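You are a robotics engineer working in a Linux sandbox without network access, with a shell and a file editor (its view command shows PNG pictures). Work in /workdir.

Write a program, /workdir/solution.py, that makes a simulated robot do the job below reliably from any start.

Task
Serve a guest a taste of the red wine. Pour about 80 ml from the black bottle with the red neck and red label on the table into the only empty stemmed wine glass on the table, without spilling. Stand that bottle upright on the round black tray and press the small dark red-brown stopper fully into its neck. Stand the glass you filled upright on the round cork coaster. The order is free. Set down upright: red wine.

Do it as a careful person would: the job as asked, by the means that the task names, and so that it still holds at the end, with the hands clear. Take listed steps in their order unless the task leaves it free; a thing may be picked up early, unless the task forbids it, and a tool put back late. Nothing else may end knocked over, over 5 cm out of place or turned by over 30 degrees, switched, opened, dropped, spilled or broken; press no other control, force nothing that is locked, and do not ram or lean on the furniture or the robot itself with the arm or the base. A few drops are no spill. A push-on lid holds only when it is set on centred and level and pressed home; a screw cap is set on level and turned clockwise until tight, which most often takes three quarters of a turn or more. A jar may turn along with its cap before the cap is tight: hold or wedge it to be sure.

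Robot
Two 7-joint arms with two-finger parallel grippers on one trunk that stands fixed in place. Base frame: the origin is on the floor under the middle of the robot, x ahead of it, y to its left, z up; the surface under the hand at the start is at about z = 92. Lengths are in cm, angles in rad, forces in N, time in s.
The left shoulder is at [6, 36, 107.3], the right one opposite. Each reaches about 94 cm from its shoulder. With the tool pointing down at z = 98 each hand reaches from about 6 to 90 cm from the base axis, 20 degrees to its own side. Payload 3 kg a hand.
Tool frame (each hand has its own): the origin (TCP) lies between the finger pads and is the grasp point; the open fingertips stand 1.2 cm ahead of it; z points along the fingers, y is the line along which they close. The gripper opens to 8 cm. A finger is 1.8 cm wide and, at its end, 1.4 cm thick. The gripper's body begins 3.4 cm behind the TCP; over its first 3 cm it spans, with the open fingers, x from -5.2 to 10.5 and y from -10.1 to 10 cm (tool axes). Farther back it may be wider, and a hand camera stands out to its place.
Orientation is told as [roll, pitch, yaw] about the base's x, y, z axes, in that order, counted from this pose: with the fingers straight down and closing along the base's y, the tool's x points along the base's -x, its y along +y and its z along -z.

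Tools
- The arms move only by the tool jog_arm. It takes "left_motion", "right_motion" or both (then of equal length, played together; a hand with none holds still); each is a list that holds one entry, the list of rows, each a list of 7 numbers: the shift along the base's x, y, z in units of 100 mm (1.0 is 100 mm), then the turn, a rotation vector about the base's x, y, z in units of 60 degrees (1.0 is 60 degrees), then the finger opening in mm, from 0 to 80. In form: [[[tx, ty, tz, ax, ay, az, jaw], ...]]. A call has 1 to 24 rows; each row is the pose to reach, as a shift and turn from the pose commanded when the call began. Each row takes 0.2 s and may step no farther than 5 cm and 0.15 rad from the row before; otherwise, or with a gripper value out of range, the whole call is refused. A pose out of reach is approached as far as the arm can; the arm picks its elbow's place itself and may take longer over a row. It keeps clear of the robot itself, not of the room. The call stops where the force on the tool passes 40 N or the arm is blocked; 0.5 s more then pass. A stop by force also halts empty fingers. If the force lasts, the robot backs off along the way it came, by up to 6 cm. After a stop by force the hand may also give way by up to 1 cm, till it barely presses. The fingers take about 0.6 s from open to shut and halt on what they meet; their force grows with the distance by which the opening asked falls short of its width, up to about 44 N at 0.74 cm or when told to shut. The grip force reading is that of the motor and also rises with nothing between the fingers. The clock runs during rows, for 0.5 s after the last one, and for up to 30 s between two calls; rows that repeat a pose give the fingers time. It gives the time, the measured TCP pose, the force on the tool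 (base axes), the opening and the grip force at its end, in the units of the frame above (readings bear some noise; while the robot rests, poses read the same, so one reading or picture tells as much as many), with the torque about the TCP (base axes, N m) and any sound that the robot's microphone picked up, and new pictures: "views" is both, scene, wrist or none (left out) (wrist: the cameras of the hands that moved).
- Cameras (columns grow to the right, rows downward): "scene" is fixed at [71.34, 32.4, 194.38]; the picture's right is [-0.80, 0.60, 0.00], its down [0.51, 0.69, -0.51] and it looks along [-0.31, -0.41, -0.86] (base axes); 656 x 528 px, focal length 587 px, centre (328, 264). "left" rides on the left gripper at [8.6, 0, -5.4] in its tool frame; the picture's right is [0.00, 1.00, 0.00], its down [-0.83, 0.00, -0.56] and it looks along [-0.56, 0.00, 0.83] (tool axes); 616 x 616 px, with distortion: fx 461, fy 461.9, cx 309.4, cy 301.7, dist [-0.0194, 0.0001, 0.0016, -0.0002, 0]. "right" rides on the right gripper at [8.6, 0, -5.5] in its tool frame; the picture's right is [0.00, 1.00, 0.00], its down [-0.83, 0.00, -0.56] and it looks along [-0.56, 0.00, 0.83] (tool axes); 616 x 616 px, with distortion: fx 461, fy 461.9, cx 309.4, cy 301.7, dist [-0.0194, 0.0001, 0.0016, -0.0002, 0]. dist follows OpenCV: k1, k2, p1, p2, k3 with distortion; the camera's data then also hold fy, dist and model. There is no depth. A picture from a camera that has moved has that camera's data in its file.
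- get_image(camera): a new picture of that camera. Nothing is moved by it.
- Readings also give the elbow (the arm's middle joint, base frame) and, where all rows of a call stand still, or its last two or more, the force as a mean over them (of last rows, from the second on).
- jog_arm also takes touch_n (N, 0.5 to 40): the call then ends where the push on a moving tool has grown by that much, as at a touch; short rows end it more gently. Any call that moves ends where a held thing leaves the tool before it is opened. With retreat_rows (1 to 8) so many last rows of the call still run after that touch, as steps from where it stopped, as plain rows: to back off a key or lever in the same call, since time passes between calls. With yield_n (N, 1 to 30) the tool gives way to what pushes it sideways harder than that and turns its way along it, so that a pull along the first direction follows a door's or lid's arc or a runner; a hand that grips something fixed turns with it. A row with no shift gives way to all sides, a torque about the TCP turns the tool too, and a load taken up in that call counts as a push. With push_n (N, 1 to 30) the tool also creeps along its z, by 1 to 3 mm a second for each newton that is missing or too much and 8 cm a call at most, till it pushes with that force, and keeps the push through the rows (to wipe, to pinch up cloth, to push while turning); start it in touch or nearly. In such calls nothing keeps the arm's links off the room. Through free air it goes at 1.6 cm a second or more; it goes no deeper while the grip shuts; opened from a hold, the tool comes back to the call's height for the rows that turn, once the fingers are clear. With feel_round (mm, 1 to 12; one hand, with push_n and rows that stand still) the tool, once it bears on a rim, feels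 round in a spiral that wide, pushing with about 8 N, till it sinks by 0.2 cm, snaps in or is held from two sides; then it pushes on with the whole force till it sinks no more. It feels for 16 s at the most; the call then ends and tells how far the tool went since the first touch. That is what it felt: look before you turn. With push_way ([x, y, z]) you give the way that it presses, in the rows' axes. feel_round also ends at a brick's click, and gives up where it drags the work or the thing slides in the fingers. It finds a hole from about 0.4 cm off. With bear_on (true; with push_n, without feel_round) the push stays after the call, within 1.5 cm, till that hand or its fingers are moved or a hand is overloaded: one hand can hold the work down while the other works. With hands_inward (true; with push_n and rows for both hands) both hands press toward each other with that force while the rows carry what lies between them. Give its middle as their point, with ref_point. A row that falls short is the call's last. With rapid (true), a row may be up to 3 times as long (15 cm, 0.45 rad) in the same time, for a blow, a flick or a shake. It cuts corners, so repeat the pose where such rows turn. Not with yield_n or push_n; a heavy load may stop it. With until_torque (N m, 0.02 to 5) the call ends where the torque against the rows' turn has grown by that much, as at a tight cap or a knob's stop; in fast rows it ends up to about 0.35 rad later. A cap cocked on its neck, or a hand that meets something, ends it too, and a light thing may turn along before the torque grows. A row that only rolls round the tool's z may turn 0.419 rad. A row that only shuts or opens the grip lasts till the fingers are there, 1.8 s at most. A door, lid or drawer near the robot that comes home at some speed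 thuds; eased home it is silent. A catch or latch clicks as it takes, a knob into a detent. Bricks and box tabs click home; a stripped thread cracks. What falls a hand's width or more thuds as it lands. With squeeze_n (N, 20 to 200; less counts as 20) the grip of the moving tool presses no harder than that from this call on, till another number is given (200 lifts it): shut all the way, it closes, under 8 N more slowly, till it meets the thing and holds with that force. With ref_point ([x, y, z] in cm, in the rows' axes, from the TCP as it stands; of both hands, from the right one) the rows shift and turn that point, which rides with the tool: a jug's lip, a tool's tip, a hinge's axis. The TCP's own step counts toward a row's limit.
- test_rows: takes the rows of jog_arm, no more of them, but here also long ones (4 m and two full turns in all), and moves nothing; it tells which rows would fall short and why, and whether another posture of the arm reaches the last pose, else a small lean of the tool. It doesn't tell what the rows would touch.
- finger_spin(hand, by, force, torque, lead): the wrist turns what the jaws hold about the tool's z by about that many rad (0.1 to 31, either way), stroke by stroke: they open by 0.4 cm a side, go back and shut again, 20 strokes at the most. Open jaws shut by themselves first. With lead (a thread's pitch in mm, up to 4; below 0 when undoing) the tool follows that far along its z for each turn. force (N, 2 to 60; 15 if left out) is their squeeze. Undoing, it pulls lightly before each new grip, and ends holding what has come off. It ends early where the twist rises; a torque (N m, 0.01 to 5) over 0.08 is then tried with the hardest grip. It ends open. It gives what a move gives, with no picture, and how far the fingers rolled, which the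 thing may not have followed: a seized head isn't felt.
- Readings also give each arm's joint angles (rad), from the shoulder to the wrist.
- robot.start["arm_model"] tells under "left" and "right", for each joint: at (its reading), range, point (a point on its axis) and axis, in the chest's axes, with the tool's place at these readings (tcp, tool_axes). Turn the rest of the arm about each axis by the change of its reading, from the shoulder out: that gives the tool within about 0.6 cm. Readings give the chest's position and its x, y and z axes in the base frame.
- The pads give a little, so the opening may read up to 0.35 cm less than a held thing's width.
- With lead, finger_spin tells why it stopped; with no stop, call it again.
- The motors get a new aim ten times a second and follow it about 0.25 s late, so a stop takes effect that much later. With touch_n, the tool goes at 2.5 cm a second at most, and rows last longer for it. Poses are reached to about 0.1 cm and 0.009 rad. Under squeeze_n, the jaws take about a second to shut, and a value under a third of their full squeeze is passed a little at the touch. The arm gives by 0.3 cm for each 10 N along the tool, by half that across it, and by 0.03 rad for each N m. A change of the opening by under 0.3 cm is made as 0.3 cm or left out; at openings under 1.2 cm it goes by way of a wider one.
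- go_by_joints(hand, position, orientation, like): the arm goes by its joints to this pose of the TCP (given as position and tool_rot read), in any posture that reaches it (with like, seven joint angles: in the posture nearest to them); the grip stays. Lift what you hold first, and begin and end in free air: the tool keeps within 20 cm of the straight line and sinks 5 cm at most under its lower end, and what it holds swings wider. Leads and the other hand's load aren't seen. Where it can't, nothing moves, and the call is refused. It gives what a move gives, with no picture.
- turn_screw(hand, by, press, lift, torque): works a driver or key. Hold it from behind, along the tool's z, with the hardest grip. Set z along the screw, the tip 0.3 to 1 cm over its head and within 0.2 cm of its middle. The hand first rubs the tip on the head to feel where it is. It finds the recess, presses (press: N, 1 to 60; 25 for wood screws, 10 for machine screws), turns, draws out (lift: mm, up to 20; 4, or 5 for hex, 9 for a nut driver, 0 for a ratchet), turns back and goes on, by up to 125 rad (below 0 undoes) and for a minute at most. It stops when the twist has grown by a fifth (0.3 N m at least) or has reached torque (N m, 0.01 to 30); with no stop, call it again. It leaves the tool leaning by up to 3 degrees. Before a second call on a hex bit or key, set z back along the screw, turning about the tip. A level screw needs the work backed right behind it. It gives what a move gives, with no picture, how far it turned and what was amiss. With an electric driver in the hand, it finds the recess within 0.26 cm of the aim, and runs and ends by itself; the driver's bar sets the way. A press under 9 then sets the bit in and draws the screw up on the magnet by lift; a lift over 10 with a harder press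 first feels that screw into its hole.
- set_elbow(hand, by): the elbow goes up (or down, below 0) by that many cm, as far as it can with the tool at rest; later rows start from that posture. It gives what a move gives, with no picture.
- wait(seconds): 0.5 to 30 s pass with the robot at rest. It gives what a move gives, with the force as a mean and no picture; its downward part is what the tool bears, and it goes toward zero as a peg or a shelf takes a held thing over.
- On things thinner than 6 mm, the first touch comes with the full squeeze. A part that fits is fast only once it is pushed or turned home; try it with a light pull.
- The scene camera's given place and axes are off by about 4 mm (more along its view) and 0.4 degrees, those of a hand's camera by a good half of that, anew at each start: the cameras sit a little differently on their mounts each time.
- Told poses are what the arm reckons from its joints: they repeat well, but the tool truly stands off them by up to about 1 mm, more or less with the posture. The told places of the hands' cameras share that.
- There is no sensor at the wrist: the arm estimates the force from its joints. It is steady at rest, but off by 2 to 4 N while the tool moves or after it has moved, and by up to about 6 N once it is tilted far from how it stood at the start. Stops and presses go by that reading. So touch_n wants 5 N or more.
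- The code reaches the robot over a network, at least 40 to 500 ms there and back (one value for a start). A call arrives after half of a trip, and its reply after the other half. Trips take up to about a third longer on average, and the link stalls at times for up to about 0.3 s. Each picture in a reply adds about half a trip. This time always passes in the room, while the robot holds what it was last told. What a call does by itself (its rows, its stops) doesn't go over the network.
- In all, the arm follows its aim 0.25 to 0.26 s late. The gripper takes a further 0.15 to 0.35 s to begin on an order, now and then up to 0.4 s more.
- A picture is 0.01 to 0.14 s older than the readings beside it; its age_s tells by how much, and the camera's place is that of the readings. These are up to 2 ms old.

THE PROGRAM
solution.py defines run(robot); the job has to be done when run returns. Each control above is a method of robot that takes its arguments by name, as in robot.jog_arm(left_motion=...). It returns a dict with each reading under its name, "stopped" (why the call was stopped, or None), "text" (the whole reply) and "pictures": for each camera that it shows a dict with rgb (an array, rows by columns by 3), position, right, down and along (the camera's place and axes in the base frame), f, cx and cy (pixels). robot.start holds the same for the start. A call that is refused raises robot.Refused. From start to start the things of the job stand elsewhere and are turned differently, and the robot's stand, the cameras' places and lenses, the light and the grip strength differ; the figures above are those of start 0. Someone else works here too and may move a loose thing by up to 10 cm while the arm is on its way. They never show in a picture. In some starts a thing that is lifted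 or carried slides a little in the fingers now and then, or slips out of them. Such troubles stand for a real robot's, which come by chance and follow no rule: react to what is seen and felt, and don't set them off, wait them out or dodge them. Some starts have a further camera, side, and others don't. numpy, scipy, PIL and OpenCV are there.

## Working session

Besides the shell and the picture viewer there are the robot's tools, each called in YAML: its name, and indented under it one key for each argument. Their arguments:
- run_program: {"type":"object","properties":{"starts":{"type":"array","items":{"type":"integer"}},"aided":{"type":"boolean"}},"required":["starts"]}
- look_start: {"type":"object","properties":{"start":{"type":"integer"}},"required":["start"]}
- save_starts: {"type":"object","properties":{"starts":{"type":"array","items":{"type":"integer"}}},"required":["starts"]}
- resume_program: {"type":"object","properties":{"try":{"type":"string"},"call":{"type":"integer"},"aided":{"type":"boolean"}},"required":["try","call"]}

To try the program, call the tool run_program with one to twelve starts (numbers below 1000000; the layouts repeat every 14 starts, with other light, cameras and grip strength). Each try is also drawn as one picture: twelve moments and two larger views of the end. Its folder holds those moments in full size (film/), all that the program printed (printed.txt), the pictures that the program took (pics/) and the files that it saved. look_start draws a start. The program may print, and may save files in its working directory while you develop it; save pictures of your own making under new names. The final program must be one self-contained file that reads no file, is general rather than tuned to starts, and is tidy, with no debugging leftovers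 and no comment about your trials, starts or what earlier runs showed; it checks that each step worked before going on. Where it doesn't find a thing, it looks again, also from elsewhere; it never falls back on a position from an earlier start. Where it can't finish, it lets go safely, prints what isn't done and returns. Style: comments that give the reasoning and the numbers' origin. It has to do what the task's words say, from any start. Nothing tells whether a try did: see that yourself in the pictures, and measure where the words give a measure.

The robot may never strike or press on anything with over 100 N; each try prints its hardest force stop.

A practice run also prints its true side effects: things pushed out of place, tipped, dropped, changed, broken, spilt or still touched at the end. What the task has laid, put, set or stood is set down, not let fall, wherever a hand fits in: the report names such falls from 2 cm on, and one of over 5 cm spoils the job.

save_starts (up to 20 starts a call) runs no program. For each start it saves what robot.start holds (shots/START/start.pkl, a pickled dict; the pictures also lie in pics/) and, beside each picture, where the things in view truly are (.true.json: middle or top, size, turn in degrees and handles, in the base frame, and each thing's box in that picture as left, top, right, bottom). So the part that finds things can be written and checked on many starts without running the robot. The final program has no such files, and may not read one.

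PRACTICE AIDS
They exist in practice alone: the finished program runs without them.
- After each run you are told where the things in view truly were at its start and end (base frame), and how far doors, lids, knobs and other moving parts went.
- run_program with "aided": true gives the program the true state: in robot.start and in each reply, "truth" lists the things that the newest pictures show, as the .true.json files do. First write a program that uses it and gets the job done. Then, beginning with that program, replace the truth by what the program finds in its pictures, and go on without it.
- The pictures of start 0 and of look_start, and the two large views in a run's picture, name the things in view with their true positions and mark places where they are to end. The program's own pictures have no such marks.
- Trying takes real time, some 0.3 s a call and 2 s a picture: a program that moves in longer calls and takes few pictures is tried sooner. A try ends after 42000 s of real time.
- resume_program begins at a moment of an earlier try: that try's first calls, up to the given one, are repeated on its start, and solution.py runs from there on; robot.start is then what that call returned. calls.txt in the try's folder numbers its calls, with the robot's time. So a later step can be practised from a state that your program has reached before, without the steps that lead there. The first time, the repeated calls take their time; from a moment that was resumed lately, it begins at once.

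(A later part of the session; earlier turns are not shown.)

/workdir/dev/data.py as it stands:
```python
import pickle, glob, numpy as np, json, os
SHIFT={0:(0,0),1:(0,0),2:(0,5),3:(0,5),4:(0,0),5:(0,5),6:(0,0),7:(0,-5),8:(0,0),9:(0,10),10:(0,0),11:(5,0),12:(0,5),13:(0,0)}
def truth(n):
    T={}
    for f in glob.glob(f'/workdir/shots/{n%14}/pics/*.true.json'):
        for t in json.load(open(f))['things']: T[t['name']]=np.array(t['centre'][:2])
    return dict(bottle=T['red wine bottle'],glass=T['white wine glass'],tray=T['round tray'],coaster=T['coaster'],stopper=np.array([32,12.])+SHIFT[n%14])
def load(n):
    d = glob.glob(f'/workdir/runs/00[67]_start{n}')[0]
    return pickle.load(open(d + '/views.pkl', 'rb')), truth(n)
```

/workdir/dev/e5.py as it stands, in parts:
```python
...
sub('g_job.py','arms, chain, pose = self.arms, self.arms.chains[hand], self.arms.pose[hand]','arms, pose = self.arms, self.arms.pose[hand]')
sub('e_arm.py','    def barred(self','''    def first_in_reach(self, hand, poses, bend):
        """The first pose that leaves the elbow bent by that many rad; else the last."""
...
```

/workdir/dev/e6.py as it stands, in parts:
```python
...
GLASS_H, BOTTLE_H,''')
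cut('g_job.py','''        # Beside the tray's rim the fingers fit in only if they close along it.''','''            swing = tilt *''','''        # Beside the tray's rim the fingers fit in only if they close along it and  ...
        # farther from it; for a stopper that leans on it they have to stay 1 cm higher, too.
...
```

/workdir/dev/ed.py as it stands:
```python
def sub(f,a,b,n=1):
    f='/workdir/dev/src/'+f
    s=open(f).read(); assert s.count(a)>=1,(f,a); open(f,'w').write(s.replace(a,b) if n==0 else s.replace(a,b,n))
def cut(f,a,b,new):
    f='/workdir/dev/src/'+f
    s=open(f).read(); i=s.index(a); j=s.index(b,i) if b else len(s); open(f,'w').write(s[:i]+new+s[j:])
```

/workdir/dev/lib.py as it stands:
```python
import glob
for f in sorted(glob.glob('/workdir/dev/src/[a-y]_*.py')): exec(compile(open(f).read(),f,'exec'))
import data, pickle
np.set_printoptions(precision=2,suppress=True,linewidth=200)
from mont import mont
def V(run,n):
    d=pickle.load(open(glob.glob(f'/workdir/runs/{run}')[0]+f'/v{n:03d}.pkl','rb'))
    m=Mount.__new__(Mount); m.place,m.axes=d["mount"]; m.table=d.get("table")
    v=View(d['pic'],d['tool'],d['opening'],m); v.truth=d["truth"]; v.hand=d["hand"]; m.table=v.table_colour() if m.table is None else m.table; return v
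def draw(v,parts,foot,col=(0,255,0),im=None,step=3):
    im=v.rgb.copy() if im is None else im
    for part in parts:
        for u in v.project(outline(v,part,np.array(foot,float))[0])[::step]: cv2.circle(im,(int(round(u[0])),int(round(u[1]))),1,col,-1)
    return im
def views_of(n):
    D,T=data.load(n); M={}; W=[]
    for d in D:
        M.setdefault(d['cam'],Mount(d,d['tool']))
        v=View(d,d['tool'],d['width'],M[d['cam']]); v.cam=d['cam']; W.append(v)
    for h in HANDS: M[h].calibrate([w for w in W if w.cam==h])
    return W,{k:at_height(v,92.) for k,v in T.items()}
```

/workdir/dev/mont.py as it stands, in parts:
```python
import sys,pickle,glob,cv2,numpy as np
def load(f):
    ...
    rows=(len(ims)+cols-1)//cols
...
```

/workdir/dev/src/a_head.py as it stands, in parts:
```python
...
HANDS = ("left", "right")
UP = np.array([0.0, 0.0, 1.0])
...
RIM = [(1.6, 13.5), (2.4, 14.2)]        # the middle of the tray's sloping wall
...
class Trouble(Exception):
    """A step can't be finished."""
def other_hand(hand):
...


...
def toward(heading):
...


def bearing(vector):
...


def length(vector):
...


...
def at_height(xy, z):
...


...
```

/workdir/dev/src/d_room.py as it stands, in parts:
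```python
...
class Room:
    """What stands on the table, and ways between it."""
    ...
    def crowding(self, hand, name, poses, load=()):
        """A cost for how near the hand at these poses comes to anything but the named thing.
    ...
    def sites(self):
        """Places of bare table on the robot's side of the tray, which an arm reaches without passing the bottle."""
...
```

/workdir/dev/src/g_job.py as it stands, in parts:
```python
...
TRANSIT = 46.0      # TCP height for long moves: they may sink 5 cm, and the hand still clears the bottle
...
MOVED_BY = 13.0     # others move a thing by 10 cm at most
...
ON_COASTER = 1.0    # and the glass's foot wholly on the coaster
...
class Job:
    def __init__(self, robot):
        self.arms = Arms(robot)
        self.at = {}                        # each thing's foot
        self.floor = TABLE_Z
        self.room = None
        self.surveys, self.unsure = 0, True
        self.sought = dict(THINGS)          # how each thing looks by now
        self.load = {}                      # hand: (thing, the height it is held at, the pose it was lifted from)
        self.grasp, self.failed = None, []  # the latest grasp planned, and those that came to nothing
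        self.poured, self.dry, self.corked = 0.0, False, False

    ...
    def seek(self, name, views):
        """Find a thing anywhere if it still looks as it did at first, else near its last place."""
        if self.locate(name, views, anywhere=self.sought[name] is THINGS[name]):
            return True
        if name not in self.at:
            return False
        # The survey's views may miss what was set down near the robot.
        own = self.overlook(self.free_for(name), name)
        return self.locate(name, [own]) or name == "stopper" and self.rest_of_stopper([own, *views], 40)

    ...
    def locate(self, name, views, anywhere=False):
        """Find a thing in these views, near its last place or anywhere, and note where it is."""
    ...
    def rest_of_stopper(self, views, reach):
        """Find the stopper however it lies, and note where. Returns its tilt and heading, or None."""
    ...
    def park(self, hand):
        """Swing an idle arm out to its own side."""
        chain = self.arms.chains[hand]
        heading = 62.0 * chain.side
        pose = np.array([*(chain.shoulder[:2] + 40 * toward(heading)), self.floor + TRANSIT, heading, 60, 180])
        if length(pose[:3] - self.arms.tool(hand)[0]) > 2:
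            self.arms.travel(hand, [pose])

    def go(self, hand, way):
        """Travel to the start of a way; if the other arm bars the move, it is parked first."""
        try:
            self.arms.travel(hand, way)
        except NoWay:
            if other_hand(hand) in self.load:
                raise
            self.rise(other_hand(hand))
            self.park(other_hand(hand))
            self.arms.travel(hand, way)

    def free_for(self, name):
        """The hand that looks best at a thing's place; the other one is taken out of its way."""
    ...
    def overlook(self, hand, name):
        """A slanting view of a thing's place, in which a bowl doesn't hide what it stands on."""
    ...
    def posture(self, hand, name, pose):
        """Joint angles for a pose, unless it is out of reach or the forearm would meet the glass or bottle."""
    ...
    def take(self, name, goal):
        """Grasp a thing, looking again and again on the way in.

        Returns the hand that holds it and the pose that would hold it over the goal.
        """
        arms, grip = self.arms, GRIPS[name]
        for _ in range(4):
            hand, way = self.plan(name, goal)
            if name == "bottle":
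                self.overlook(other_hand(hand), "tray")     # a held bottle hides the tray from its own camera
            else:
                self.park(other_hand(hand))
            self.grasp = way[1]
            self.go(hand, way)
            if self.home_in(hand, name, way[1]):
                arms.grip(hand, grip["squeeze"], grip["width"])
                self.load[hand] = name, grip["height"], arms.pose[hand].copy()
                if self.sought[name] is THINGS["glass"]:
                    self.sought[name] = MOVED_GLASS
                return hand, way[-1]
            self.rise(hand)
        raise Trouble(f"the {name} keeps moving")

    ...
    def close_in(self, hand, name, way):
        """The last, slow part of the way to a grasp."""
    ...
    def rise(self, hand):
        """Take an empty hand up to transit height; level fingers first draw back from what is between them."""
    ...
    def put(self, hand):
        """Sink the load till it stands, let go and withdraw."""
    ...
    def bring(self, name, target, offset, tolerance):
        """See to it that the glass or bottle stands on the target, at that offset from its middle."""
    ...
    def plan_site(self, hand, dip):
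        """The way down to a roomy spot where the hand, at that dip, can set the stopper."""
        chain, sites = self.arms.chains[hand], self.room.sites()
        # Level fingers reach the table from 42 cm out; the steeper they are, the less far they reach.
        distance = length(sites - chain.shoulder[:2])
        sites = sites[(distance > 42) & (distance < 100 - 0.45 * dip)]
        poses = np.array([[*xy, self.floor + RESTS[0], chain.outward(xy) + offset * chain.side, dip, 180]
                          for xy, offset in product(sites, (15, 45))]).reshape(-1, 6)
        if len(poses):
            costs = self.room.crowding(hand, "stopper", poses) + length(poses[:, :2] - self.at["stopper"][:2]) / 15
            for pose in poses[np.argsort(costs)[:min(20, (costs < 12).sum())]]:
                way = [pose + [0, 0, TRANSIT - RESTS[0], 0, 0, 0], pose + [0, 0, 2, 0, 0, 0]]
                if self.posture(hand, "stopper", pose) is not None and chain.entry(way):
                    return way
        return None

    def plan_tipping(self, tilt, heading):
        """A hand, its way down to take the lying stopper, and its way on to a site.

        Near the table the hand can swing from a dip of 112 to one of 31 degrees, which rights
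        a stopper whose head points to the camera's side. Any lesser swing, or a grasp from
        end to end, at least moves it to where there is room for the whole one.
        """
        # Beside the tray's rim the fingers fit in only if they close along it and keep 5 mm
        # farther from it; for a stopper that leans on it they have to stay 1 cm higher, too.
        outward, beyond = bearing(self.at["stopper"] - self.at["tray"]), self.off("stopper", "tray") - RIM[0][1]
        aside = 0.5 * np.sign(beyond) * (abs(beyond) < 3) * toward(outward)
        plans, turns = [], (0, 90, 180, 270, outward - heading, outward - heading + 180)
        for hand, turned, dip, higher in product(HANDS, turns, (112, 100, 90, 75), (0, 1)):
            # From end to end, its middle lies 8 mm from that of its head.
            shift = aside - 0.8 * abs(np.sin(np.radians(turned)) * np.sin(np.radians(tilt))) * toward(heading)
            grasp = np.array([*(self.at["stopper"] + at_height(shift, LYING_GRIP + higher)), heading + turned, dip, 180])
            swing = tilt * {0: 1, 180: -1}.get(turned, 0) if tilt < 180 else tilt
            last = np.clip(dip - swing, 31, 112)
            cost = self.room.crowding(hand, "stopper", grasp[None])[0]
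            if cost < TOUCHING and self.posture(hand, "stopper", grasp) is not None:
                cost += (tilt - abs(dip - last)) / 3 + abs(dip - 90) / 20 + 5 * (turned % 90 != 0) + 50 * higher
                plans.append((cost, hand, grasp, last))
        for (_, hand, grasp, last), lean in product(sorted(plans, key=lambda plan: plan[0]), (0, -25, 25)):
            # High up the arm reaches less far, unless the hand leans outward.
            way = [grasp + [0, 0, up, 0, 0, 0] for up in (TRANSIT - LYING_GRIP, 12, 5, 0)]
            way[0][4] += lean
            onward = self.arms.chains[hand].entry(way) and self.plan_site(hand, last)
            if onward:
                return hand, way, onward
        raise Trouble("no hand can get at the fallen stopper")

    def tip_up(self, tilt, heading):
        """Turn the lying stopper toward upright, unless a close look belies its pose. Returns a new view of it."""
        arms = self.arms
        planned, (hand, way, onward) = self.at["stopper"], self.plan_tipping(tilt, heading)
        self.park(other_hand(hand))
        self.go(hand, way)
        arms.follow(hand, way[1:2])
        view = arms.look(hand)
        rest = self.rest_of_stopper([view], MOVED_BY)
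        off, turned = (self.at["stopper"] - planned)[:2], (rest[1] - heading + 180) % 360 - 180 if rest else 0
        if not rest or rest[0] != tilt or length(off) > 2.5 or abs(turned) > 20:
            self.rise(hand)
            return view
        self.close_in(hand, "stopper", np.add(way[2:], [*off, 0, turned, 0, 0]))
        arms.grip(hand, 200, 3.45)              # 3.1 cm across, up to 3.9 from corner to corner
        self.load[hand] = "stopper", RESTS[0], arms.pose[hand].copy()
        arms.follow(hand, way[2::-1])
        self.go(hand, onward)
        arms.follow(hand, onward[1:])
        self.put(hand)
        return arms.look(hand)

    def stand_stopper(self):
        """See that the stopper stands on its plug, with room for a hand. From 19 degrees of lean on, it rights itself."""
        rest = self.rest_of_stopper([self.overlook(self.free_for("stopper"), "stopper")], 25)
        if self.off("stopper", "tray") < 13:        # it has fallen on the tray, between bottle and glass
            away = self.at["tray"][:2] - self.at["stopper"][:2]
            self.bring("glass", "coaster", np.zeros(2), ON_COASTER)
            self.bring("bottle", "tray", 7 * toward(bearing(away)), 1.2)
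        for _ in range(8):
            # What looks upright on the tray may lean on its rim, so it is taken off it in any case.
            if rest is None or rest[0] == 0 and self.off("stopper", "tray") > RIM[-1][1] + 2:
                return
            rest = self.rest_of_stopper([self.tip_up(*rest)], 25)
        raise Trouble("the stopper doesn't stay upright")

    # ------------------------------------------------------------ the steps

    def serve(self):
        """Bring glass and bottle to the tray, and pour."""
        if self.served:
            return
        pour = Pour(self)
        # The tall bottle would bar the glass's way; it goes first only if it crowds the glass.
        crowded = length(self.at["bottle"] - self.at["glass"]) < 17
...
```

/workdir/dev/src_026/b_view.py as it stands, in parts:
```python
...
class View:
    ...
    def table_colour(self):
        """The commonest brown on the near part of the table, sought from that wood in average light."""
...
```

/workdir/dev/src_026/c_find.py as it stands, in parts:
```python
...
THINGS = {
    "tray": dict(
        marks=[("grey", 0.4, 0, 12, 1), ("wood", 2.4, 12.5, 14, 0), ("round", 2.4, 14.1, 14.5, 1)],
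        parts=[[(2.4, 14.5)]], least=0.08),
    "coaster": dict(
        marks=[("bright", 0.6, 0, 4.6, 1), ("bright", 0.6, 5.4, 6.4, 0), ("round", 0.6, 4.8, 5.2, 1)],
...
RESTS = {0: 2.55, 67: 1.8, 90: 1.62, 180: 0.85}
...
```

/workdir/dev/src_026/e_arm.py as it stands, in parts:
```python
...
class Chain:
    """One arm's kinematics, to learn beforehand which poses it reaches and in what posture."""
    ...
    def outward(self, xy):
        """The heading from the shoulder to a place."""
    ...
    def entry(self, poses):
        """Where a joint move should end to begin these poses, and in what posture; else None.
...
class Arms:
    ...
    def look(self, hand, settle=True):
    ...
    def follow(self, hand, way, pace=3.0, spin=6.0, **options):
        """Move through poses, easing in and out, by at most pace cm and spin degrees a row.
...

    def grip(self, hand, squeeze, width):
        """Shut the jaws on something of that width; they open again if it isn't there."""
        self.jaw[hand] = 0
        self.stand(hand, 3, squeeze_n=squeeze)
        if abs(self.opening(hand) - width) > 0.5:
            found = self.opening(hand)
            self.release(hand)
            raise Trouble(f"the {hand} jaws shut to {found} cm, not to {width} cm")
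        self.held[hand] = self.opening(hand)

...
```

```bash
cd /workdir/runs; sed -n 141,224p 027_start43/log.txt | cut -c1-250 | grep -v "^ *v0[56][0-9] \(tray\|coaster\|glass\|bottle\)"; echo; sed -n 132,200p 027_start48/log.txt | cut -c1-170
```

```text
 297.1 swing2 l ok [ 33.75   1.99 138.     0.    90.   190.  ] q[ 0.9 -0.2  0.   1.5  0.   1.9 -2.4] like[ 0.9 -0.2  0.   1.5  0.   1.9 -2.4]
 301.1 jog_ l [ 33.78   2.   105.78] q[ 0.8 -0.3  0.   2.4  0.   1.  -2.4] F[-1.  0.  5.] w8.0    
   v050 rest [ 33.82   1.78  92.    67.   350.  ] score 0.663  true [33.   1.9 90.7 67. ]
 308.6 jog_ l [33.77  1.79 93.75] q[ 0.8 -0.1  0.   2.6  0.   0.7 -2.4] F[1. 0. 2.] w5.5 {'touch_n': 7}   
 310.2 jog_ l [33.76  1.8  93.73] q[ 0.8 -0.1  0.   2.6  0.   0.7 -2.4] F[1. 1. 2.] w3.17 {'squeeze_n': 200}   
 315.3 jog_ l [ 33.75   1.93 138.08] q[ 0.8 -0.2  0.   1.5  0.   1.9 -2.4] F[0. 1. 3.] w3.17    
 317.5 swing2 l ok [ 32.     2.   138.    -7.59  31.   180.  ] q[ 1.2 -0.7  0.   2.2 -1.   1.2 -1.9] like[ 1.2 -0.7 -0.   2.2 -1.   1.2 -1.9]
 322.3 jog_ l [32.07  1.93 96.48] q[ 1.  -0.2  0.1  2.8 -1.7  0.8 -0.7] F[-0.  1.  6.] w3.17    
 323.8 jog_ l [32.03  1.99 95.07] q[ 1.  -0.2  0.1  2.8 -1.7  0.8 -0.7] F[0. 1. 6.] w0.0 {'touch_n': 5} stopped in row 6 (left hand): the held thing left the tool; the commanded pose is now the measured one  
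STEP let_go 324.8 wall 19:14:58
 325.8 jog_ r [ 24.79 -71.32 138.05] q[-1.  -0.7 -0.1  2.1 -0.1  1.2 -3.1] F[ 0. -1. -2.] w7.98    
 327.5 jog_ l [32.04  1.98 95.06] q[ 1.  -0.2  0.1  2.8 -1.7  0.8 -0.7] F[0. 1. 6.] w8.0    
 331.1 jog_ l [ 32.03   2.01 137.98] q[ 1.2 -0.7  0.   2.2 -0.9  1.2 -1.9] F[1. 1. 4.] w8.0    
STEP stopper 331.1 wall 19:15:04
 333.3 swing2 l ok [ 34.67  21.82 142.     0.    90.    97.57] q[ 0.5 -0.5 -0.   1.6 -0.   2.  -1.2] like[ 0.5 -0.5 -0.   1.6 -0.   2.  -1.2]
   v051 rest [ 28.31   2.13  92.    67.   170.  ] score 0.613  true [33.   1.9 90.7 67. ]
 340.5 swing2 l ok [ 28.31   2.13 138.   -10.    80.   360.  ] q[ 0.9 -0.4  0.1  1.7 -0.1  1.7  0.8] like[ 1.  -0.4  0.   1.7 -0.1  1.7  0.8]
 344.5 jog_ l [ 28.34   2.14 105.8 ] q[ 0.9 -0.5  0.1  2.6 -0.1  0.9  0.9] F[0. 1. 5.] w8.0    
   v052 rest [ 28.61   2.28  92.    67.   170.  ] score 0.765  true [29.3  2.2 90.7 68. ]
 352.0 jog_ l [28.62  2.31 93.85] q[ 0.9 -0.2  0.1  2.8 -0.2  0.5  1. ] F[-1.  1.  4.] w5.5 {'touch_n': 7}   
 353.6 jog_ l [28.62  2.31 93.85] q[ 0.9 -0.2  0.1  2.8 -0.2  0.5  1. ] F[-0.  1.  4.] w3.14 {'squeeze_n': 200}   
 358.7 jog_ l [ 28.34   2.15 137.91] q[ 0.9 -0.4  0.1  1.7 -0.1  1.7  0.8] F[-1.  0.  4.] w3.14    
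 363.5 swing2 l ok [ 30.     0.   138.   -11.31  33.   180.  ] q[ 1.3 -0.7 -0.   2.2 -0.9  1.2 -1.9] like[ 1.3 -0.7 -0.   2.2 -0.9  1.2 -1.9]
 366.3 jog_ l [ 30.08   0.02 114.8 ] q[ 1.2 -0.6 -0.   2.7 -1.2  0.9 -1.4] F[0. 1. 4.] w0.0  stopped in row 12 (left hand): the held thing left the tool; the commanded pose is now the measured one clock: 366.3 left_position: [30.08, 0.02, 114.8] left
TROUBLE the left hand lost its hold
STEP let_go 367.3 wall 19:16:00
 368.3 jog_ r [ 24.79 -71.32 138.05] q[-1.  -0.7 -0.1  2.1 -0.1  1.2 -3.1] F[ 0. -1. -1.] w7.98    
 370.1 jog_ l [ 30.06   0.02 114.8 ] q[ 1.2 -0.6 -0.   2.7 -1.2  0.9 -1.4] F[-1.  1.  5.] w8.0    
 372.3 jog_ l [ 30.07   0.01 137.94] q[ 1.3 -0.7 -0.   2.2 -0.9  1.2 -1.9] F[-0.  2.  5.] w8.0    
STEP stopper 372.3 wall 19:16:05
 374.3 swing2 l ok [ 33.97  19.64 142.     0.    90.   101.21] q[ 0.6 -0.5 -0.   1.6 -0.   2.  -1.2] like[ 0.6 -0.5 -0.   1.6 -0.   2.  -1.2]
   v053 rest [ 25.6    7.46  92.   180.     0.  ] score 0.631  true [29.3  2.2 90.7 68. ]
 382.2 swing2 l ok [ 24.78  71.32 138.    62.    60.   180.  ] q[-1.  -0.7 -0.1  2.1 -0.1  1.2 -3.1] like[-1.  -0.7 -0.   2.1 -0.   1.2 -3.1]
 388.8 swing2 r ok [ 25.6    7.46 138.    -0.    68.   360.  ] q[ 1.  -0.2  0.2  1.6 -0.3  1.7  1.2] like[ 1.1 -0.2  0.2  1.6 -0.3  1.7  1.2]
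 392.7 jog_ r [ 25.66   7.47 105.83] q[ 1.  -0.3  0.2  2.4 -0.4  0.9  1.5] F[ 1. -0. -0.] w7.98    
   v054 rest [ 25.73   7.67  92.   180.     0.  ] score 0.806  true [ 25.7   7.7  92.  180. ]
 400.4 jog_ r [25.71  7.64 93.76] q[ 1.  -0.   0.2  2.5 -0.6  0.6  1.7] F[ 1. -1.  0.] w5.49 {'touch_n': 7}   
 401.9 jog_ r [25.7   7.64 93.77] q[ 1.  -0.   0.2  2.5 -0.6  0.6  1.7] F[ 0. -1.  0.] w3.09 {'squeeze_n': 200}   
 406.5 jog_ r [ 25.57   7.44 136.02] q[ 1.  -0.3  0.2  1.7 -0.3  1.6  1.2] F[ 0.  0. -3.] w0.0  stopped in row 21 (right hand): the held thing left the tool; the commanded pose is now the measured one clock: 406.5 left_position: [24.78, 71.35, 138.05
TROUBLE the right hand lost its hold
STEP let_go 407.6 wall 19:16:50
 409.1 jog_ r [ 25.57   7.46 136.  ] q[ 1.  -0.3  0.2  1.7 -0.3  1.6  1.2] F[ 1. -1. -2.] w8.0    
 409.9 jog_ r [ 25.6    7.39 138.04] q[ 1.  -0.2  0.2  1.6 -0.3  1.7  1.2] F[ 0. -0. -2.] w8.0    
 410.9 jog_ l [ 24.79  71.37 138.03] q[-1.  -0.7 -0.1  2.1 -0.1  1.2 -3.1] F[-2.  1.  2.] w8.0    
STEP stopper 410.9 wall 19:16:53
 417.4 swing2 r ok [ 24.78 -71.32 138.   -62.    60.   180.  ] q[-1.  -0.7 -0.1  2.1 -0.1  1.2 -3.1] like[-1.  -0.7 -0.   2.1 -0.   1.2 -3.1]
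 420.5 swing2 l ok [ 29.24  27.1  142.     0.    90.   100.58] q[ 0.4 -0.7 -0.   1.8 -0.   2.1 -1.4] like[ 0.4 -0.7 -0.   1.8 -0.   2.1 -1.4]
   v055 rest [25.57  7.44 92.    0.    0.  ] score 0.000 NOT FOUND true [ 25.7   7.7  92.  180. ]
 428.4 swing2 l ok [ 25.57   7.44 138.     0.    90.    40.58] q[ 0.8 -0.5  0.1  1.8  0.   1.9  0.2] like[ 0.9 -0.5  0.1  1.8  0.   1.9  0.2]
   v056 stopper [38.6  16.19 92.  ] score 0.000 NOT FOUND err [12.9   8.49  0.  ] 180.0
TROUBLE the stopper isn't to be seen under the hand
STEP let_go 429.5 wall 19:17:17
 430.8 jog_ r [ 24.81 -71.35 138.04] q[-1.  -0.7 -0.1  2.1 -0.1  1.2 -3.1] F[ 1.  0. -2.] w8.0    
 431.7 jog_ l [ 25.58   7.43 137.99] q[ 0.8 -0.5  0.1  1.8  0.   1.9  0.2] F[-0.  2.  3.] w8.0    
STEP survey 431.7 wall 19:17:19
 436.7 swing2 l ok [ 42.14  28.6  140.     0.    70.   180.  ] q[ 0.3 -0.7 -0.   1.9 -0.1  1.5 -2.9] like[ 0.2 -0.7  0.   1.9 -0.1  1.5 -2.9]
 439.9 swing2 r ok [ 42.14 -17.4  140.     0.    70.   180.  ] q[ 0.5 -0.5  0.1  1.8 -0.1  1.5 -2.6] like[ 0.5 -0.5  0.1  1.8 -0.1  1.5 -2.6]
 441.4 swing2 r ok [ 62.14 -21.4  140.     0.    54.   180.  ] q[ 0.3 -0.2  0.   1.7 -0.2  1.1 -2.8] like[ 0.3 -0.2  0.   1.7 -0.2  1.1 -2.8]
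 444.5 swing2 r ok [ 24.78 -71.32 138.   -62.    60.   180.  ] q[-1.  -0.7 -0.1  2.1 -0.1  1.2 -3.1] like[-1.  -0.7 -0.   2.1 -0.   1.2 -3.1]
 445.9 swing2 l ok [ 62.14  28.6  140.     0.    54.   180.  ] q[ 0.2 -0.3 -0.   1.7 -0.1  1.1 -3. ] like[ 0.1 -0.3  0.   1.7 -0.1  1.  -3. ]
 447.6 swing2 l ok [ 58.14   4.6  140.   -20.    54.   180.  ] q[ 0.5 -0.1  0.   1.6 -0.2  1.1 -2.9] like[ 0.6 -0.1  0.   1.6 -0.1  1.1 -2.9]
   v061 stopper [28.05 36.72 92.  ] score 0.043 NOT FOUND err [ 2.35 29.02  0.  ] 180.0
 456.5 swing2 l ok [ 29.24  27.1  142.     0.    90.   100.58] q[ 0.4 -0.7 -0.   1.8 -0.   2.1 -1.4] like[ 0.4 -0.7 -0.   1.8 -0.   2.1 -1.4]
   v062 stopper [33.48  7.24 92.  ] score 0.000 NOT FOUND err [ 7.78 -0.46  0.  ] 180.0
   v062 rest [ 27.    35.19  92.    90.   240.  ] score 0.818  true [ 25.7   7.7  92.  180. ]
 462.8 swing2 l ok [ 53.55  21.93 142.     0.    90.    78.05] q[ 0.3  0.1 -0.   1.1  0.   2.  -1.1] like[ 0.3  0.1 -0.   1.1  0.   2.  -1.1]
 469.3 swing2 l ok [ 24.78  71.32 138.    62.    60.   180.  ] q[-1.  -0.7 -0.1  2.1 -0.1  1.2 -3.1] like[-1.  -0.7 -0.   2.1 -0.   1.2 -3.1]
 471.6 swing2 r ok [ 14.19 -55.26 142.     0.    90.   310.85] q[-1.3 -0.8  0.1  1.8  0.   2.1 -2.1] like[-1.3 -0.8  0.   1.8  0.   2.1 -2.1]
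STEP stopper 472.6 wall 19:18:18
 475.3 swing2 r ok [ 24.78 -71.32 138.   -62.    60.   180.  ] q[-1.  -0.7 -0.1  2.1 -0.1  1.2 -3.1] like[-1.  -0.7 -0.   2.1 -0.   1.2 -3.1]
 478.1 swing2 l ok [ 19.25  53.63 142.     0.    90.    67.22] q[-1.1 -0.8  0.1  1.8  0.1  2.1 -2.2] like[-1.  -0.8  0.   1.8  0.   2.1 -2.2]
   v065 rest [ 26.9   35.63  92.    67.   230.  ] score 0.694  true [ 25.7   7.7  92.  180. ]
 485.9 swing2 l ok [ 24.78  71.32 138.    62.    60.   180.  ] q[-1.  -0.7 -0.1  2.1 -0.1  1.2 -3.1] like[-1.  -0.7 -0.   2.1 -0.   1.2 -3.1]
 491.8 swing2 r ok [ 24.66  27.95 138.    50.    55.   360.  ] q[ 1.2  0.1  0.2  1.4 -0.3  1.2  0.5] like[ 1.3  0.1  0.   1.4 -0.3  1.1  0.5]
 493.1 jog_ r [ 26.25  33.45 137.93] q[ 1.2  0.3  0.2  1.  -0.4  1.3  0.5] F[ 0. -1. -2.] w8.0    
TROUBLE the right arm didn't get there: it fell short
STEP let_go 493.1 wall 19:18:44
 494.1 jog_ r [ 26.33  33.46 137.96] q[ 1.2  0.4  0.2  1.  -0.4  1.3  0.5] F[-0. -1. -2.] w8.0    

 297.7 jog_ l [42.8  12.23 94.23] q[ 0.5 -0.1  0.1  2.6  0.   0.7  0.2] F[ 0. -1.  0.] w5.49 {'touch_n': 7}   
 299.4 jog_ l [42.81 12.22 94.15] q[ 0.5 -0.1  0.1  2.6  0.   0.7  0.2] F[ 1. -1. -0.] w3.04 {'squeeze_n': 200}   
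 304.7 jog_ l [ 42.85  12.32 138.44] q[ 0.5 -0.2  0.   1.5  0.   1.9  0.2] F[ 0. -1. -1.] w3.04    
 309.1 swing2 l ok [ 48.    30.   138.     0.    90.   143.12] q[ 0.1 -0.3  0.   1.6  0.   1.9 -2.4] like[ 0.1 -0.3  0.   1.6  0.   1.9 -2.4]
 314.0 jog_ l [47.96 29.97 96.56] q[ 0.2 -0.2 -0.   2.6 -0.   0.7 -2.4] F[ 0. -1.  0.] w3.04    
 317.0 jog_ l [47.99 29.98 93.71] q[ 0.2 -0.1 -0.   2.6 -0.   0.7 -2.3] F[ 0. -0.  0.] w3.04 {'touch_n': 5} stopped in row 11 (left hand): the force on the tool changed b
 320.1 jog_ l [48.   29.98 93.71] q[ 0.2 -0.1 -0.   2.6 -0.   0.7 -2.3] F[ 0. -0. -0.] w8.01    
 323.8 jog_ l [ 47.98  29.97 138.03] q[ 0.2 -0.3 -0.   1.6 -0.   1.9 -2.3] F[-1. -1.  0.] w8.01    
   v049 rest [48.29 30.42 92.   90.   40.  ] score 0.767  true [47.7 29.8 91.4 90. ]
 340.2 swing2 l ok [  48.29   30.42  138.   -140.     75.    180.  ] q[-0.  -0.1  0.1  1.4  0.2  2.1  0.8] like[ 0.  -0.1 -0.   1.4  0.2  2.1  0.8]
 344.3 jog_ l [ 48.27  30.37 105.81] q[ 0.  -0.2  0.   2.3  0.2  1.2  0.7] F[ 1. -1. -0.] w8.01    
   v050 rest [48.39 30.43 92.   90.   40.  ] score 0.802  true [47.7 29.8 91.4 90. ]
 352.3 jog_ l [48.38 30.47 93.79] q[ 0.  -0.1  0.   2.5  0.2  0.9  0.6] F[ 2. -2.  2.] w5.49 {'touch_n': 7}   
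 354.5 jog_ l [48.37 30.47 93.8 ] q[ 0.  -0.1  0.   2.5  0.2  0.9  0.6] F[ 2. -2.  2.] w3.04 {'squeeze_n': 200}   
 359.9 jog_ l [ 48.27  30.4  137.94] q[ 0.  -0.1 -0.   1.4  0.2  2.1  0.8] F[ 2.  0. -1.] w3.04    
 365.1 swing2 l ok [  48.     30.    138.   -143.12   68.    360.  ] q[ 0.1 -0.1 -0.1  1.3  0.3  2.2 -2.4] like[ 0.1 -0.1 -0.1  1.3  0.3  2.2 -2.4]
 370.1 jog_ l [48.01 29.99 96.63] q[ 0.1 -0.1 -0.   2.4  0.3  1.1 -2.6] F[-1. -0.  0.] w3.04    
 372.6 jog_ l [47.99 29.96 94.38] q[ 0.1 -0.  -0.   2.4  0.3  1.1 -2.6] F[-0. -1.  2.] w3.04 {'touch_n': 5} stopped in row 9 (left hand): the force on the tool changed by
 375.7 jog_ l [47.99 29.97 94.38] q[ 0.1 -0.  -0.   2.4  0.3  1.1 -2.6] F[-0. -0.  1.] w8.01    
 379.4 jog_ l [ 48.01  29.97 138.03] q[ 0.1 -0.1 -0.1  1.3  0.3  2.2 -2.4] F[-0. -0. -1.] w8.01    
   v051 rest [48. 30. 92.  0.  0.] score 0.000 NOT FOUND true [47.7 29.8 91.3 90. ]
 387.9 swing2 l ok [ 48.    30.   138.     0.    90.   338.12] q[ 0.1 -0.3  0.   1.6  0.   1.9  0.5] like[ 0.1 -0.3  0.   1.6  0.   1.9  0.5]
   v052 stopper [47.77 29.68 92.  ] score 0.061 NOT FOUND err [ 0.07 -0.12  0.7 ] 90.0
STEP let_go 389.1 wall 19:16:31
 390.8 jog_ r [ 24.81 -71.27 138.06] q[-1.  -0.7 -0.1  2.1 -0.1  1.2 -3.1] F[-2. -1.  0.] w7.98    
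 391.9 jog_ l [ 48.    29.99 137.98] q[ 0.1 -0.3  0.   1.6  0.   1.9  0.5] F[ 0.  0. -1.] w8.01    
STEP survey 391.9 wall 19:16:34
 397.5 swing2 l ok [ 42.14  28.6  140.     0.    70.   180.  ] q[ 0.3 -0.7  0.   1.9 -0.1  1.5 -2.9] like[ 0.2 -0.7  0.   1.9 -0.1  1.5 -2.9]
 401.2 swing2 r ok [ 42.14 -17.4  140.     0.    70.   180.  ] q[ 0.5 -0.5  0.1  1.8 -0.1  1.5 -2.6] like[ 0.5 -0.5  0.1  1.8 -0.1  1.5 -2.6]
 403.9 swing2 r ok [ 62.14 -21.4  140.     0.    54.   180.  ] q[ 0.3 -0.2  0.   1.7 -0.2  1.1 -2.8] like[ 0.3 -0.2  0.   1.7 -0.2  1.1 -2.8]
 407.9 swing2 r ok [ 24.77 -71.33 138.   -62.    60.   180.  ] q[-1.  -0.7 -0.1  2.1 -0.1  1.2 -3.1] like[-1.  -0.7 -0.   2.1 -0.   1.2 -3.1]
 409.5 swing2 l ok [ 62.14  28.6  140.     0.    54.   180.  ] q[ 0.2 -0.3 -0.   1.7 -0.1  1.1 -3. ] like[ 0.1 -0.3  0.   1.7 -0.1  1.  -3. ]
 412.2 swing2 l ok [ 58.14   4.6  140.   -20.    54.   180.  ] q[ 0.5 -0.1  0.   1.6 -0.1  1.1 -2.9] like[ 0.6 -0.1  0.   1.6 -0.1  1.1 -2.9]
   v057 tray [53.27  8.06 92.  ] score 0.348  err [-0.03  0.06  0.  ] 0.0
   v057 coaster [25.63 -5.04 92.  ] score 0.375  err [-0.07 -0.04  0.  ] 0.0
   v057 stopper [47.3  29.62 92.  ] score 0.038 NOT FOUND err [-0.4  -0.18  0.7 ] 90.0
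 422.6 swing2 l ok [ 36.    46.   142.     0.    90.    53.12] q[-0.3 -0.5 -0.   1.6 -0.   2.  -1.2] like[-0.3 -0.5 -0.   1.6 -0.   2.  -1.2]
   v058 stopper [47.07 31.08 92.  ] score 0.072 NOT FOUND err [-0.63  1.28  0.7 ] 90.0
   v058 rest [ 46.96  29.32  92.    90.   210.  ] score 0.690  true [47.7 29.8 91.3 90. ]
   v058 bottle [ 80.6  -13.01  92.  ] score 0.003  err [ 20.8  -18.11  -0.4 ] 0.0
   v058 glass [26.94 -5.72 92.6 ] score 0.014  err [ 0.94 -0.42  0.  ] 0.0
STEP stopper 423.8 wall 19:17:29
 434.0 swing2 l ok [ 48.29  27.43 142.     0.    90.    75.58] q[ 0.2 -0.2 -0.   1.3 -0.   2.  -1.1] like[ 0.3 -0.2 -0.   1.3 -0.   2.  -1.1]
 439.1 swing2 r ok [ 69.11  -6.93 138.   -27.87  15.   180.  ] q[ 0.5  0.1  0.1  1.5 -1.3  1.1 -1.6] like[ 0.6  0.1  0.1  1.5 -1.3  1.1 -1.6]
   v060 bottle [ 93.06 -10.79  92.  ] score 0.001 NOT FOUND err [ 33.26 -15.89  -0.4 ] 0.0
TROUBLE the bottle isn't to be seen under the hand
STEP let_go 440.3 wall 19:17:47
 442.2 jog_ r [ 69.17  -6.94 138.01] q[ 0.5  0.1  0.1  1.5 -1.3  1.1 -1.6] F[-2. -1.  1.] w7.98    
 444.0 jog_ l [ 48.29  27.42 142.03] q[ 0.2 -0.2 -0.   1.3 -0.   2.  -1.1] F[-0.  1. -1.] w8.01    
STEP survey 444.0 wall 19:17:51
 447.4 swing2 r ok [ 24.77 -71.33 138.   -62.    60.   180.  ] q[-1.  -0.7 -0.1  2.1 -0.1  1.2 -3.1] like[-1.  -0.7 -0.   2.1 -0.   1.2 -3.1]
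 450.5 swing2 l ok [ 44.96  18.09 140.     0.    70.   180.  ] q[ 0.4 -0.5  0.1  1.8 -0.1  1.5 -2.7] like[ 0.4 -0.5  0.1  1.8 -0.1  1.5 -2.7]
 453.7 swing2 r ok [ 44.96 -27.91 140.     0.    70.   180.  ] q[ 0.2 -0.6  0.   1.9 -0.1  1.5 -2.9] like[ 0.2 -0.6  0.   1.9 -0.1  1.5 -2.9]
 455.8 swing2 r ok [ 64.96 -31.91 140.     0.    54.   180.  ] q[ 0.1 -0.2 -0.   1.7 -0.1  1.  -3. ] like[ 0.1 -0.2 -0.   1.7 -0.1  1.  -3. ]
 458.8 swing2 r ok [ 24.77 -71.33 138.   -62.    60.   180.  ] q[-1.  -0.7 -0.1  2.1 -0.1  1.2 -3.1] like[-1.  -0.7 -0.   2.1 -0.   1.2 -3.1]
 460.3 swing2 l ok [ 64.96  18.09 140.     0.    54.   180.  ] q[ 0.4 -0.1 -0.   1.5 -0.2  1.1 -2.7] like[ 0.4 -0.1 -0.   1.5 -0.2  1.1 -2.7]
 462.4 swing2 l ok [ 60.96  -5.91 140.   -20.    54.   180.  ] q[ 0.7  0.2  0.1  1.2 -0.2  1.2 -2.8] like[ 0.7  0.2  0.   1.2 -0.2  1.2 -2.8]
   v065 tray [53.18  8.04 92.  ] score 0.388  err [-0.12  0.04  0.  ] 0.0
   v065 coaster [25.56 -4.98 92.  ] score 0.364  err [-0.14  0.02  0.  ] 0.0
   v065 stopper [51.63 49.79 92.  ] score 0.035 NOT FOUND err [ 3.93 19.99  0.7 ] 90.0
 471.4 swing2 l ok [ 35.27  45.55 142.     0.    90.    54.25] q[-0.3 -0.5 -0.   1.7  0.   2.  -1.3] like[-0.3 -0.5 -0.   1.7 -0.   2.  -1.3]
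   v066 stopper [47.07 31.04 92.  ] score 0.081  err [-0.63  1.24  0.7 ] 90.0
   v066 bottle [59.87  5.19 92.4 ] score 0.001 NOT FOUND err [0.07 0.09 0.  ] 0.0
 479.4 swing2 l ok [ 24.79  71.31 138.    62.    60.   180.  ] q[-1.  -0.7 -0.1  2.1 -0.1  1.2 -3.1] like[-1.  -0.7 -0.   2.1 -0.   1.2 -3.1]
 484.2 swing2 r ok [ 51.86 -32.42 142.     0.    90.   317.87] q[ 0.  -0.1  0.1  1.2  0.   2.  -0.7] like[ 0.1 -0.1 -0.   1.2 -0.   2.  -0.7]
 485.7 jog_ r [ 59.89 -31.77 142.04] q[ 0.   0.3  0.1  0.7 -0.   2.2 -0.6] F[-0. -0.  1.] w7.98    
   v067 bottle [ 91.52 -18.38  92.  ] score 0.004 NOT FOUND err [ 31.72 -23.48  -0.4 ] 0.0
TROUBLE the bottle wasn't found
STEP let_go 486.9 wall 19:18:51
```

```bash
cd /workdir/dev; cat > t66.py <<'EOF'
from lib import *
s=pickle.load(open('../shots/0/start.pkl','rb'))
c=Chain(s,'left'); print(c.limits)
for dip in (31,):
  for d in (22,26,30,34,38,42,50,60,70,80):
    xy=c.shoulder[:2]+d*toward(-20); o=f'{dip} {d} '
    for off in range(-120,121,15):
        pose=np.array([*xy,94.55,-20+off,dip,180]); way=[pose+[0,0,43.5,0,0,0],pose+[0,0,2,0,0,0],pose]
        e=c.entry(way); o+= f'{off:5d}' if e else '    .'
    print(o)
EOF
python3 t66.py
```

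```text
[[-2.86 -1.73 -2.86  0.1  -2.86 -0.58 -3.65]
 [ 2.86  1.73  2.86  3.04  2.86  3.12  2.08]]
31 22  -120 -105    .    .    .    .    .    .    .    .    .    .    .    .    .  105  120
31 26  -120 -105    .    .    .    .    .    .    .    .    .    .    .    .   90  105  120
31 30  -120 -105  -90    .    .    .    .    .    .    .    .    .    .    .   90  105  120
31 34  -120 -105  -90  -75    .    .    .    .    .    .    .    .    .   75   90  105  120
31 38  -120 -105  -90  -75  -60    .    .    .    .    .    .    .   60   75   90  105  120
31 42  -120 -105  -90  -75  -60  -45    .    .    .    .    .   45   60   75   90  105  120
31 50  -120 -105  -90  -75  -60  -45    .    .    .   15   30   45   60   75   90  105  120
31 60     .    .  -90  -75  -60  -45    .    .    .   15   30   45   60   75   90    .    .
31 70     .    .    .  -75  -60    .    .    .    .   15   30   45   60   75    .    .    .
31 80     .    .    .    .    .    .    .  -15    0   15   30   45    .    .    .    .    .
```

```bash
cd /workdir/dev; cat > e7.py <<'EOF'
from ed import *
# handled things are sought near their last place
sub('g_job.py','''        self.sought = dict(THINGS)          # how each thing looks by now
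''','''        self.sought = dict(THINGS)          # how each thing looks by now
        self.handled = set()                # the things that a hand has held
''')
sub('g_job.py','''        """Find a thing anywhere if it still looks as it did at first, else near its last place."""
        if self.locate(name, views, anywhere=self.sought[name] is THINGS[name]):''','''        """Find a thing anywhere; once a hand has held it, near its last place."""
        if self.locate(name, views, anywhere=name not in self.handled):''')
sub('g_job.py','''                self.load[hand] = name, grip["height"], arms.pose[hand].copy()
''','''                self.load[hand] = name, grip["height"], arms.pose[hand].copy()
                self.handled.add(name)
''')
cut('g_job.py','''        chain, sites = self.arms.chains[hand], self.room.sites()''','''    def plan_tipping''','''        chain = self.arms.chains[hand]
        poses = np.array([[*xy, self.floor + RESTS[0], chain.outward(xy) + offset * chain.side, dip, 180]
                          for xy, offset in product(self.room.sites(), (15, 45, 75, 105, -75))]).reshape(-1, 6)
        # So low, the arm reaches with its wrist, 20 cm behind the TCP, from 30 to 64 cm off the shoulder.
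        wrists = length(poses[:, :2] - 20 * np.cos(np.radians(dip)) * toward(poses[:, 3]) - chain.shoulder[:2])
        poses = poses[(wrists > 30) & (wrists < 64)]
        if len(poses):
            # Straight ahead of the robot, either hand can take it up again.
            costs = self.room.crowding(hand, "stopper", poses) + np.abs(poses[:, 1]) / 10
            for pose in poses[np.argsort(costs)[:(costs < 12).sum()]][:120:3]:
                way = [pose + [0, 0, TRANSIT - RESTS[0], 0, 0, 0], pose + [0, 0, 2, 0, 0, 0]]
                if self.posture(hand, "stopper", pose) is not None and chain.entry(way):
                    return way
        return None

''')
sub('g_job.py','''            swing = tilt * {0: 1, 180: -1}.get(turned, 0) if tilt < 180 else tilt
''','''            along = np.cos(np.radians(turned)) if tilt < 180 else 1
            swing = tilt * np.sign(along) * (abs(along) > 0.97)
''')
sub('g_job.py','''                cost += (tilt - abs(dip - last)) / 3 + abs(dip - 90) / 20 + 5 * (turned % 90 != 0) + 50 * higher
''','''                cost += (tilt - abs(dip - last)) / 3 + abs(dip - 90) / 20 + 5 * (turned % 90 != 0) + 50 * higher
                cost += sum(30 * (length(grasp[:3] - failed[:3]) < 2 and toward(grasp[3]) @ toward(failed[3]) > 0.9)
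                            for failed in self.failed)
''')
cut('g_job.py','''    def tip_up''','''    # ------------------------------------------------------------ the steps''','''    def tip_up(self, tilt, heading):
        """Turn the lying stopper toward upright, unless a close look belies its pose. Returns how it then lies."""
        arms = self.arms
        planned, (hand, way, onward) = self.at["stopper"], self.plan_tipping(tilt, heading)
        self.park(other_hand(hand))
        self.grasp = way[-1]
        self.go(hand, way)
        arms.follow(hand, way[1:2])
        rest = self.rest_of_stopper([arms.look(hand)], MOVED_BY)
        off, turned = (self.at["stopper"] - planned)[:2], (rest[1] - heading + 180) % 360 - 180 if rest else 0
        if not rest or rest[0] != tilt or length(off) > 2.5 or abs(turned) > 20:
            self.rise(hand)
            return rest or self.spot_stopper()
        self.close_in(hand, "stopper", np.add(way[2:], [*off, 0, turned, 0, 0]))
        arms.grip(hand, 200, 3.5, play=0.65)    # 3.1 cm across, 4.0 from corner to corner
        self.load[hand] = "stopper", RESTS[0], arms.pose[hand].copy()
        arms.follow(hand, way[2::-1])
        self.go(hand, onward)
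        arms.follow(hand, onward[1:])
        self.put(hand)
        return self.spot_stopper()

    def spot_stopper(self):
        """How the stopper lies; where something hides it from one hand's camera, the other one looks."""
        hand = self.free_for("stopper")
        rest = self.rest_of_stopper([self.overlook(hand, "stopper")], 25)
        if rest is None:
            self.park(hand)
            rest = self.rest_of_stopper([self.overlook(other_hand(hand), "stopper")], 40)
        return rest

    def stand_stopper(self):
        """See that the stopper stands on its plug, with room for a hand. From 19 degrees of lean on, it rights itself."""
        rest = self.spot_stopper()
        if self.off("stopper", "tray") < 13:        # it has fallen on the tray, between bottle and glass
            away = self.at["tray"][:2] - self.at["stopper"][:2]
            self.bring("glass", "coaster", np.zeros(2), ON_COASTER)
            self.bring("bottle", "tray", 7 * toward(bearing(away)), 1.2)
        for _ in range(8):
            # What looks upright on the tray may lean on its rim, so it is taken off it in any case.
            if rest is None or rest[0] == 0 and self.off("stopper", "tray") > RIM[-1][1] + 2:
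                return
            rest = self.tip_up(*rest)
        raise Trouble("the stopper doesn't stay upright")

''')
sub('e_arm.py','''    def grip(self, hand, squeeze, width):''','''    def grip(self, hand, squeeze, width, play=0.5):''')
sub('e_arm.py','''- width) > 0.5:''','''- width) > play:''')
EOF
python3 e7.py; cat > t67.py <<'EOF'
from lib import *
import time,types,sys
s=pickle.load(open('../shots/0/start.pkl','rb'))
from multiprocessing import Pool
def one(n):
    run=f"024_start{n}"
    W=[V(run,k) for k in range(7)]; T={k:at_height(v,92.) for k,v in data.truth(n).items()}
    for h in HANDS:
        t=np.median([w.table_colour() for w in W if w.hand==h],0)
        for w in W:
            if w.hand==h: w.mount.table=t
    j=Job.__new__(Job); j.at=T; j.floor=92.; j.failed=[]; j.arms=types.SimpleNamespace(chains={h:Chain(s,h) for h in HANDS})
    j.room=Room(W,T,92.,{h:j.arms.chains[h].shoulder for h in HANDS})
    out=[]
    for g in (0,1):
        T['bottle']=T['tray']+([-1,-6,.4] if not g else [6.5,-2,.4]); T['glass']=T['coaster']+.6*UP if g else T['tray']+[1,7.6,.4]
        o=f'{n} g{g}'
        for h in HANDS:
            for dip in (31,90,112):
                t=time.process_time(); w=j.plan_site(h,dip)
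                o+=f' | {h[0]}{dip} '+(f'{w[1][0]:.0f},{w[1][1]:.0f} o{w[1][3]-j.arms.chains[h].outward(w[1][:2]):.0f}' if w else 'NONE')+f' {time.process_time()-t:.1f}s'
        out.append(o)
    return '\n'.join(out)
with Pool(2) as p:
    for r in p.imap(one,range(42,54)): print(r)
EOF
python3 t67.py
```

```text
42 g0 | l31 30,-4 o75 0.1s | l90 30,-4 o75 0.1s | l112 28,20 o45 0.1s | r31 30,-4 o-75 0.2s | r90 30,-4 o-45 0.1s | r112 28,-6 o75 0.1s
42 g1 | l31 30,-4 o75 0.1s | l90 30,-4 o75 0.1s | l112 28,20 o45 0.1s | r31 30,-4 o-75 0.2s | r90 30,-4 o-45 0.1s | r112 28,-6 o75 0.1s
43 g0 | l31 30,0 o105 0.1s | l90 30,0 o45 0.1s | l112 30,0 o-75 0.2s | r31 32,0 o-45 0.1s | r90 32,0 o-15 0.1s | r112 28,-4 o75 0.2s
43 g1 | l31 30,0 o45 0.1s | l90 32,0 o75 0.1s | l112 30,4 o-75 0.3s | r31 30,0 o-75 0.1s | r90 30,0 o-15 0.1s | r112 28,-4 o75 0.2s
44 g0 | l31 30,4 o105 0.1s | l90 34,4 o75 0.1s | l112 32,4 o-75 0.2s | r31 30,4 o-15 0.1s | r90 30,4 o-15 0.1s | r112 28,6 o-105 0.1s
44 g1 | l31 28,32 o105 0.3s | l90 28,6 o105 0.0s | l112 28,8 o-75 0.1s | r31 30,4 o-105 0.0s | r90 NONE 0.3s | r112 44,-10 o-45 0.2s
45 g0 | l31 36,0 o105 0.1s | l90 32,0 o105 0.0s | l112 32,4 o-75 0.5s | r31 32,0 o-45 0.1s | r90 32,0 o-45 0.1s | r112 30,-4 o-75 0.0s
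45 g1 | l31 34,0 o45 0.1s | l90 32,0 o-75 0.1s | l112 32,4 o-75 0.4s | r31 32,0 o-45 0.1s | r90 32,0 o-45 0.1s | r112 30,-4 o-75 0.0s
46 g0 | l31 32,0 o45 0.1s | l90 32,-2 o-75 0.1s | l112 28,-6 o45 0.5s | r31 32,0 o-75 0.1s | r90 30,-2 o-45 0.1s | r112 30,-4 o-105 0.0s
46 g1 | l31 32,0 o75 0.1s | l90 32,-2 o-75 0.1s | l112 30,-6 o45 0.4s | r31 32,0 o-75 0.1s | r90 30,-2 o-45 0.1s | r112 30,-4 o-105 0.0s
47 g0 | l31 40,-4 o105 0.1s | l90 40,-4 o-75 0.1s | l112 32,-8 o45 0.3s | r31 40,-4 o-15 0.1s | r90 36,-6 o-15 0.1s | r112 28,-8 o-75 0.0s
47 g1 | l31 30,-8 o105 0.1s | l90 NONE 0.8s | l112 30,30 o15 1.2s | r31 28,-8 o75 0.1s | r90 34,-8 o-105 0.0s | r112 28,-8 o-105 0.0s
48 g0 | l31 38,-8 o105 0.1s | l90 38,-8 o-75 0.1s | l112 32,-18 o105 1.2s | r31 38,-8 o-45 0.0s | r90 38,-10 o-15 0.0s | r112 36,-12 o-105 0.0s
48 g1 | l31 38,24 o-75 0.2s | l90 40,28 o-75 0.7s | l112 30,22 o45 0.3s | r31 34,-14 o75 0.1s | r90 38,-14 o-105 0.0s | r112 36,-12 o-105 0.0s
49 g0 | l31 42,0 o75 0.1s | l90 40,0 o75 0.1s | l112 34,-2 o15 0.1s | r31 38,0 o-15 0.1s | r90 36,0 o-15 0.1s | r112 34,-2 o75 0.3s
49 g1 | l31 40,0 o105 0.1s | l90 36,0 o15 0.1s | l112 34,-2 o105 0.1s | r31 40,0 o-45 0.1s | r90 40,0 o-45 0.1s | r112 34,-2 o-105 0.1s
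50 g0 | l31 32,-2 o45 0.1s | l90 32,-4 o75 0.1s | l112 30,-4 o15 0.9s | r31 32,-2 o-45 0.1s | r90 32,-2 o-45 0.1s | r112 28,-12 o75 0.1s
50 g1 | l31 32,-2 o75 0.1s | l90 30,-4 o75 0.1s | l112 28,-6 o15 0.6s | r31 32,-2 o-45 0.1s | r90 32,-2 o-45 0.1s | r112 28,-12 o75 0.1s
51 g0 | l31 42,0 o75 0.1s | l90 42,0 o-75 0.1s | l112 38,-4 o45 0.3s | r31 42,0 o-45 0.1s | r90 42,0 o-15 0.1s | r112 38,-4 o-45 0.1s
51 g1 | l31 36,-8 o105 0.1s | l90 40,36 o75 1.0s | l112 32,36 o15 0.5s | r31 40,-12 o-45 0.1s | r90 46,-4 o75 0.1s | r112 40,-4 o-45 0.1s
52 g0 | l31 32,0 o105 0.1s | l90 32,0 o75 0.1s | l112 32,0 o15 0.2s | r31 32,0 o-45 0.1s | r90 32,0 o-15 0.1s | r112 40,-16 o75 0.2s
52 g1 | l31 36,24 o-75 0.1s | l90 42,-10 o105 0.1s | l112 30,24 o45 0.5s | r31 28,20 o-15 0.1s | r90 46,-12 o75 0.1s | r112 38,-16 o-15 0.1s
53 g0 | l31 36,0 o45 0.1s | l90 32,0 o45 0.1s | l112 34,-4 o45 0.2s | r31 34,0 o-75 0.1s | r90 32,0 o-45 0.1s | r112 32,0 o-75 0.0s
53 g1 | l31 36,0 o45 0.1s | l90 32,0 o45 0.1s | l112 32,-2 o45 0.1s | r31 34,0 o-75 0.1s | r90 34,0 o-15 0.1s | r112 32,0 o-75 0.0s
```

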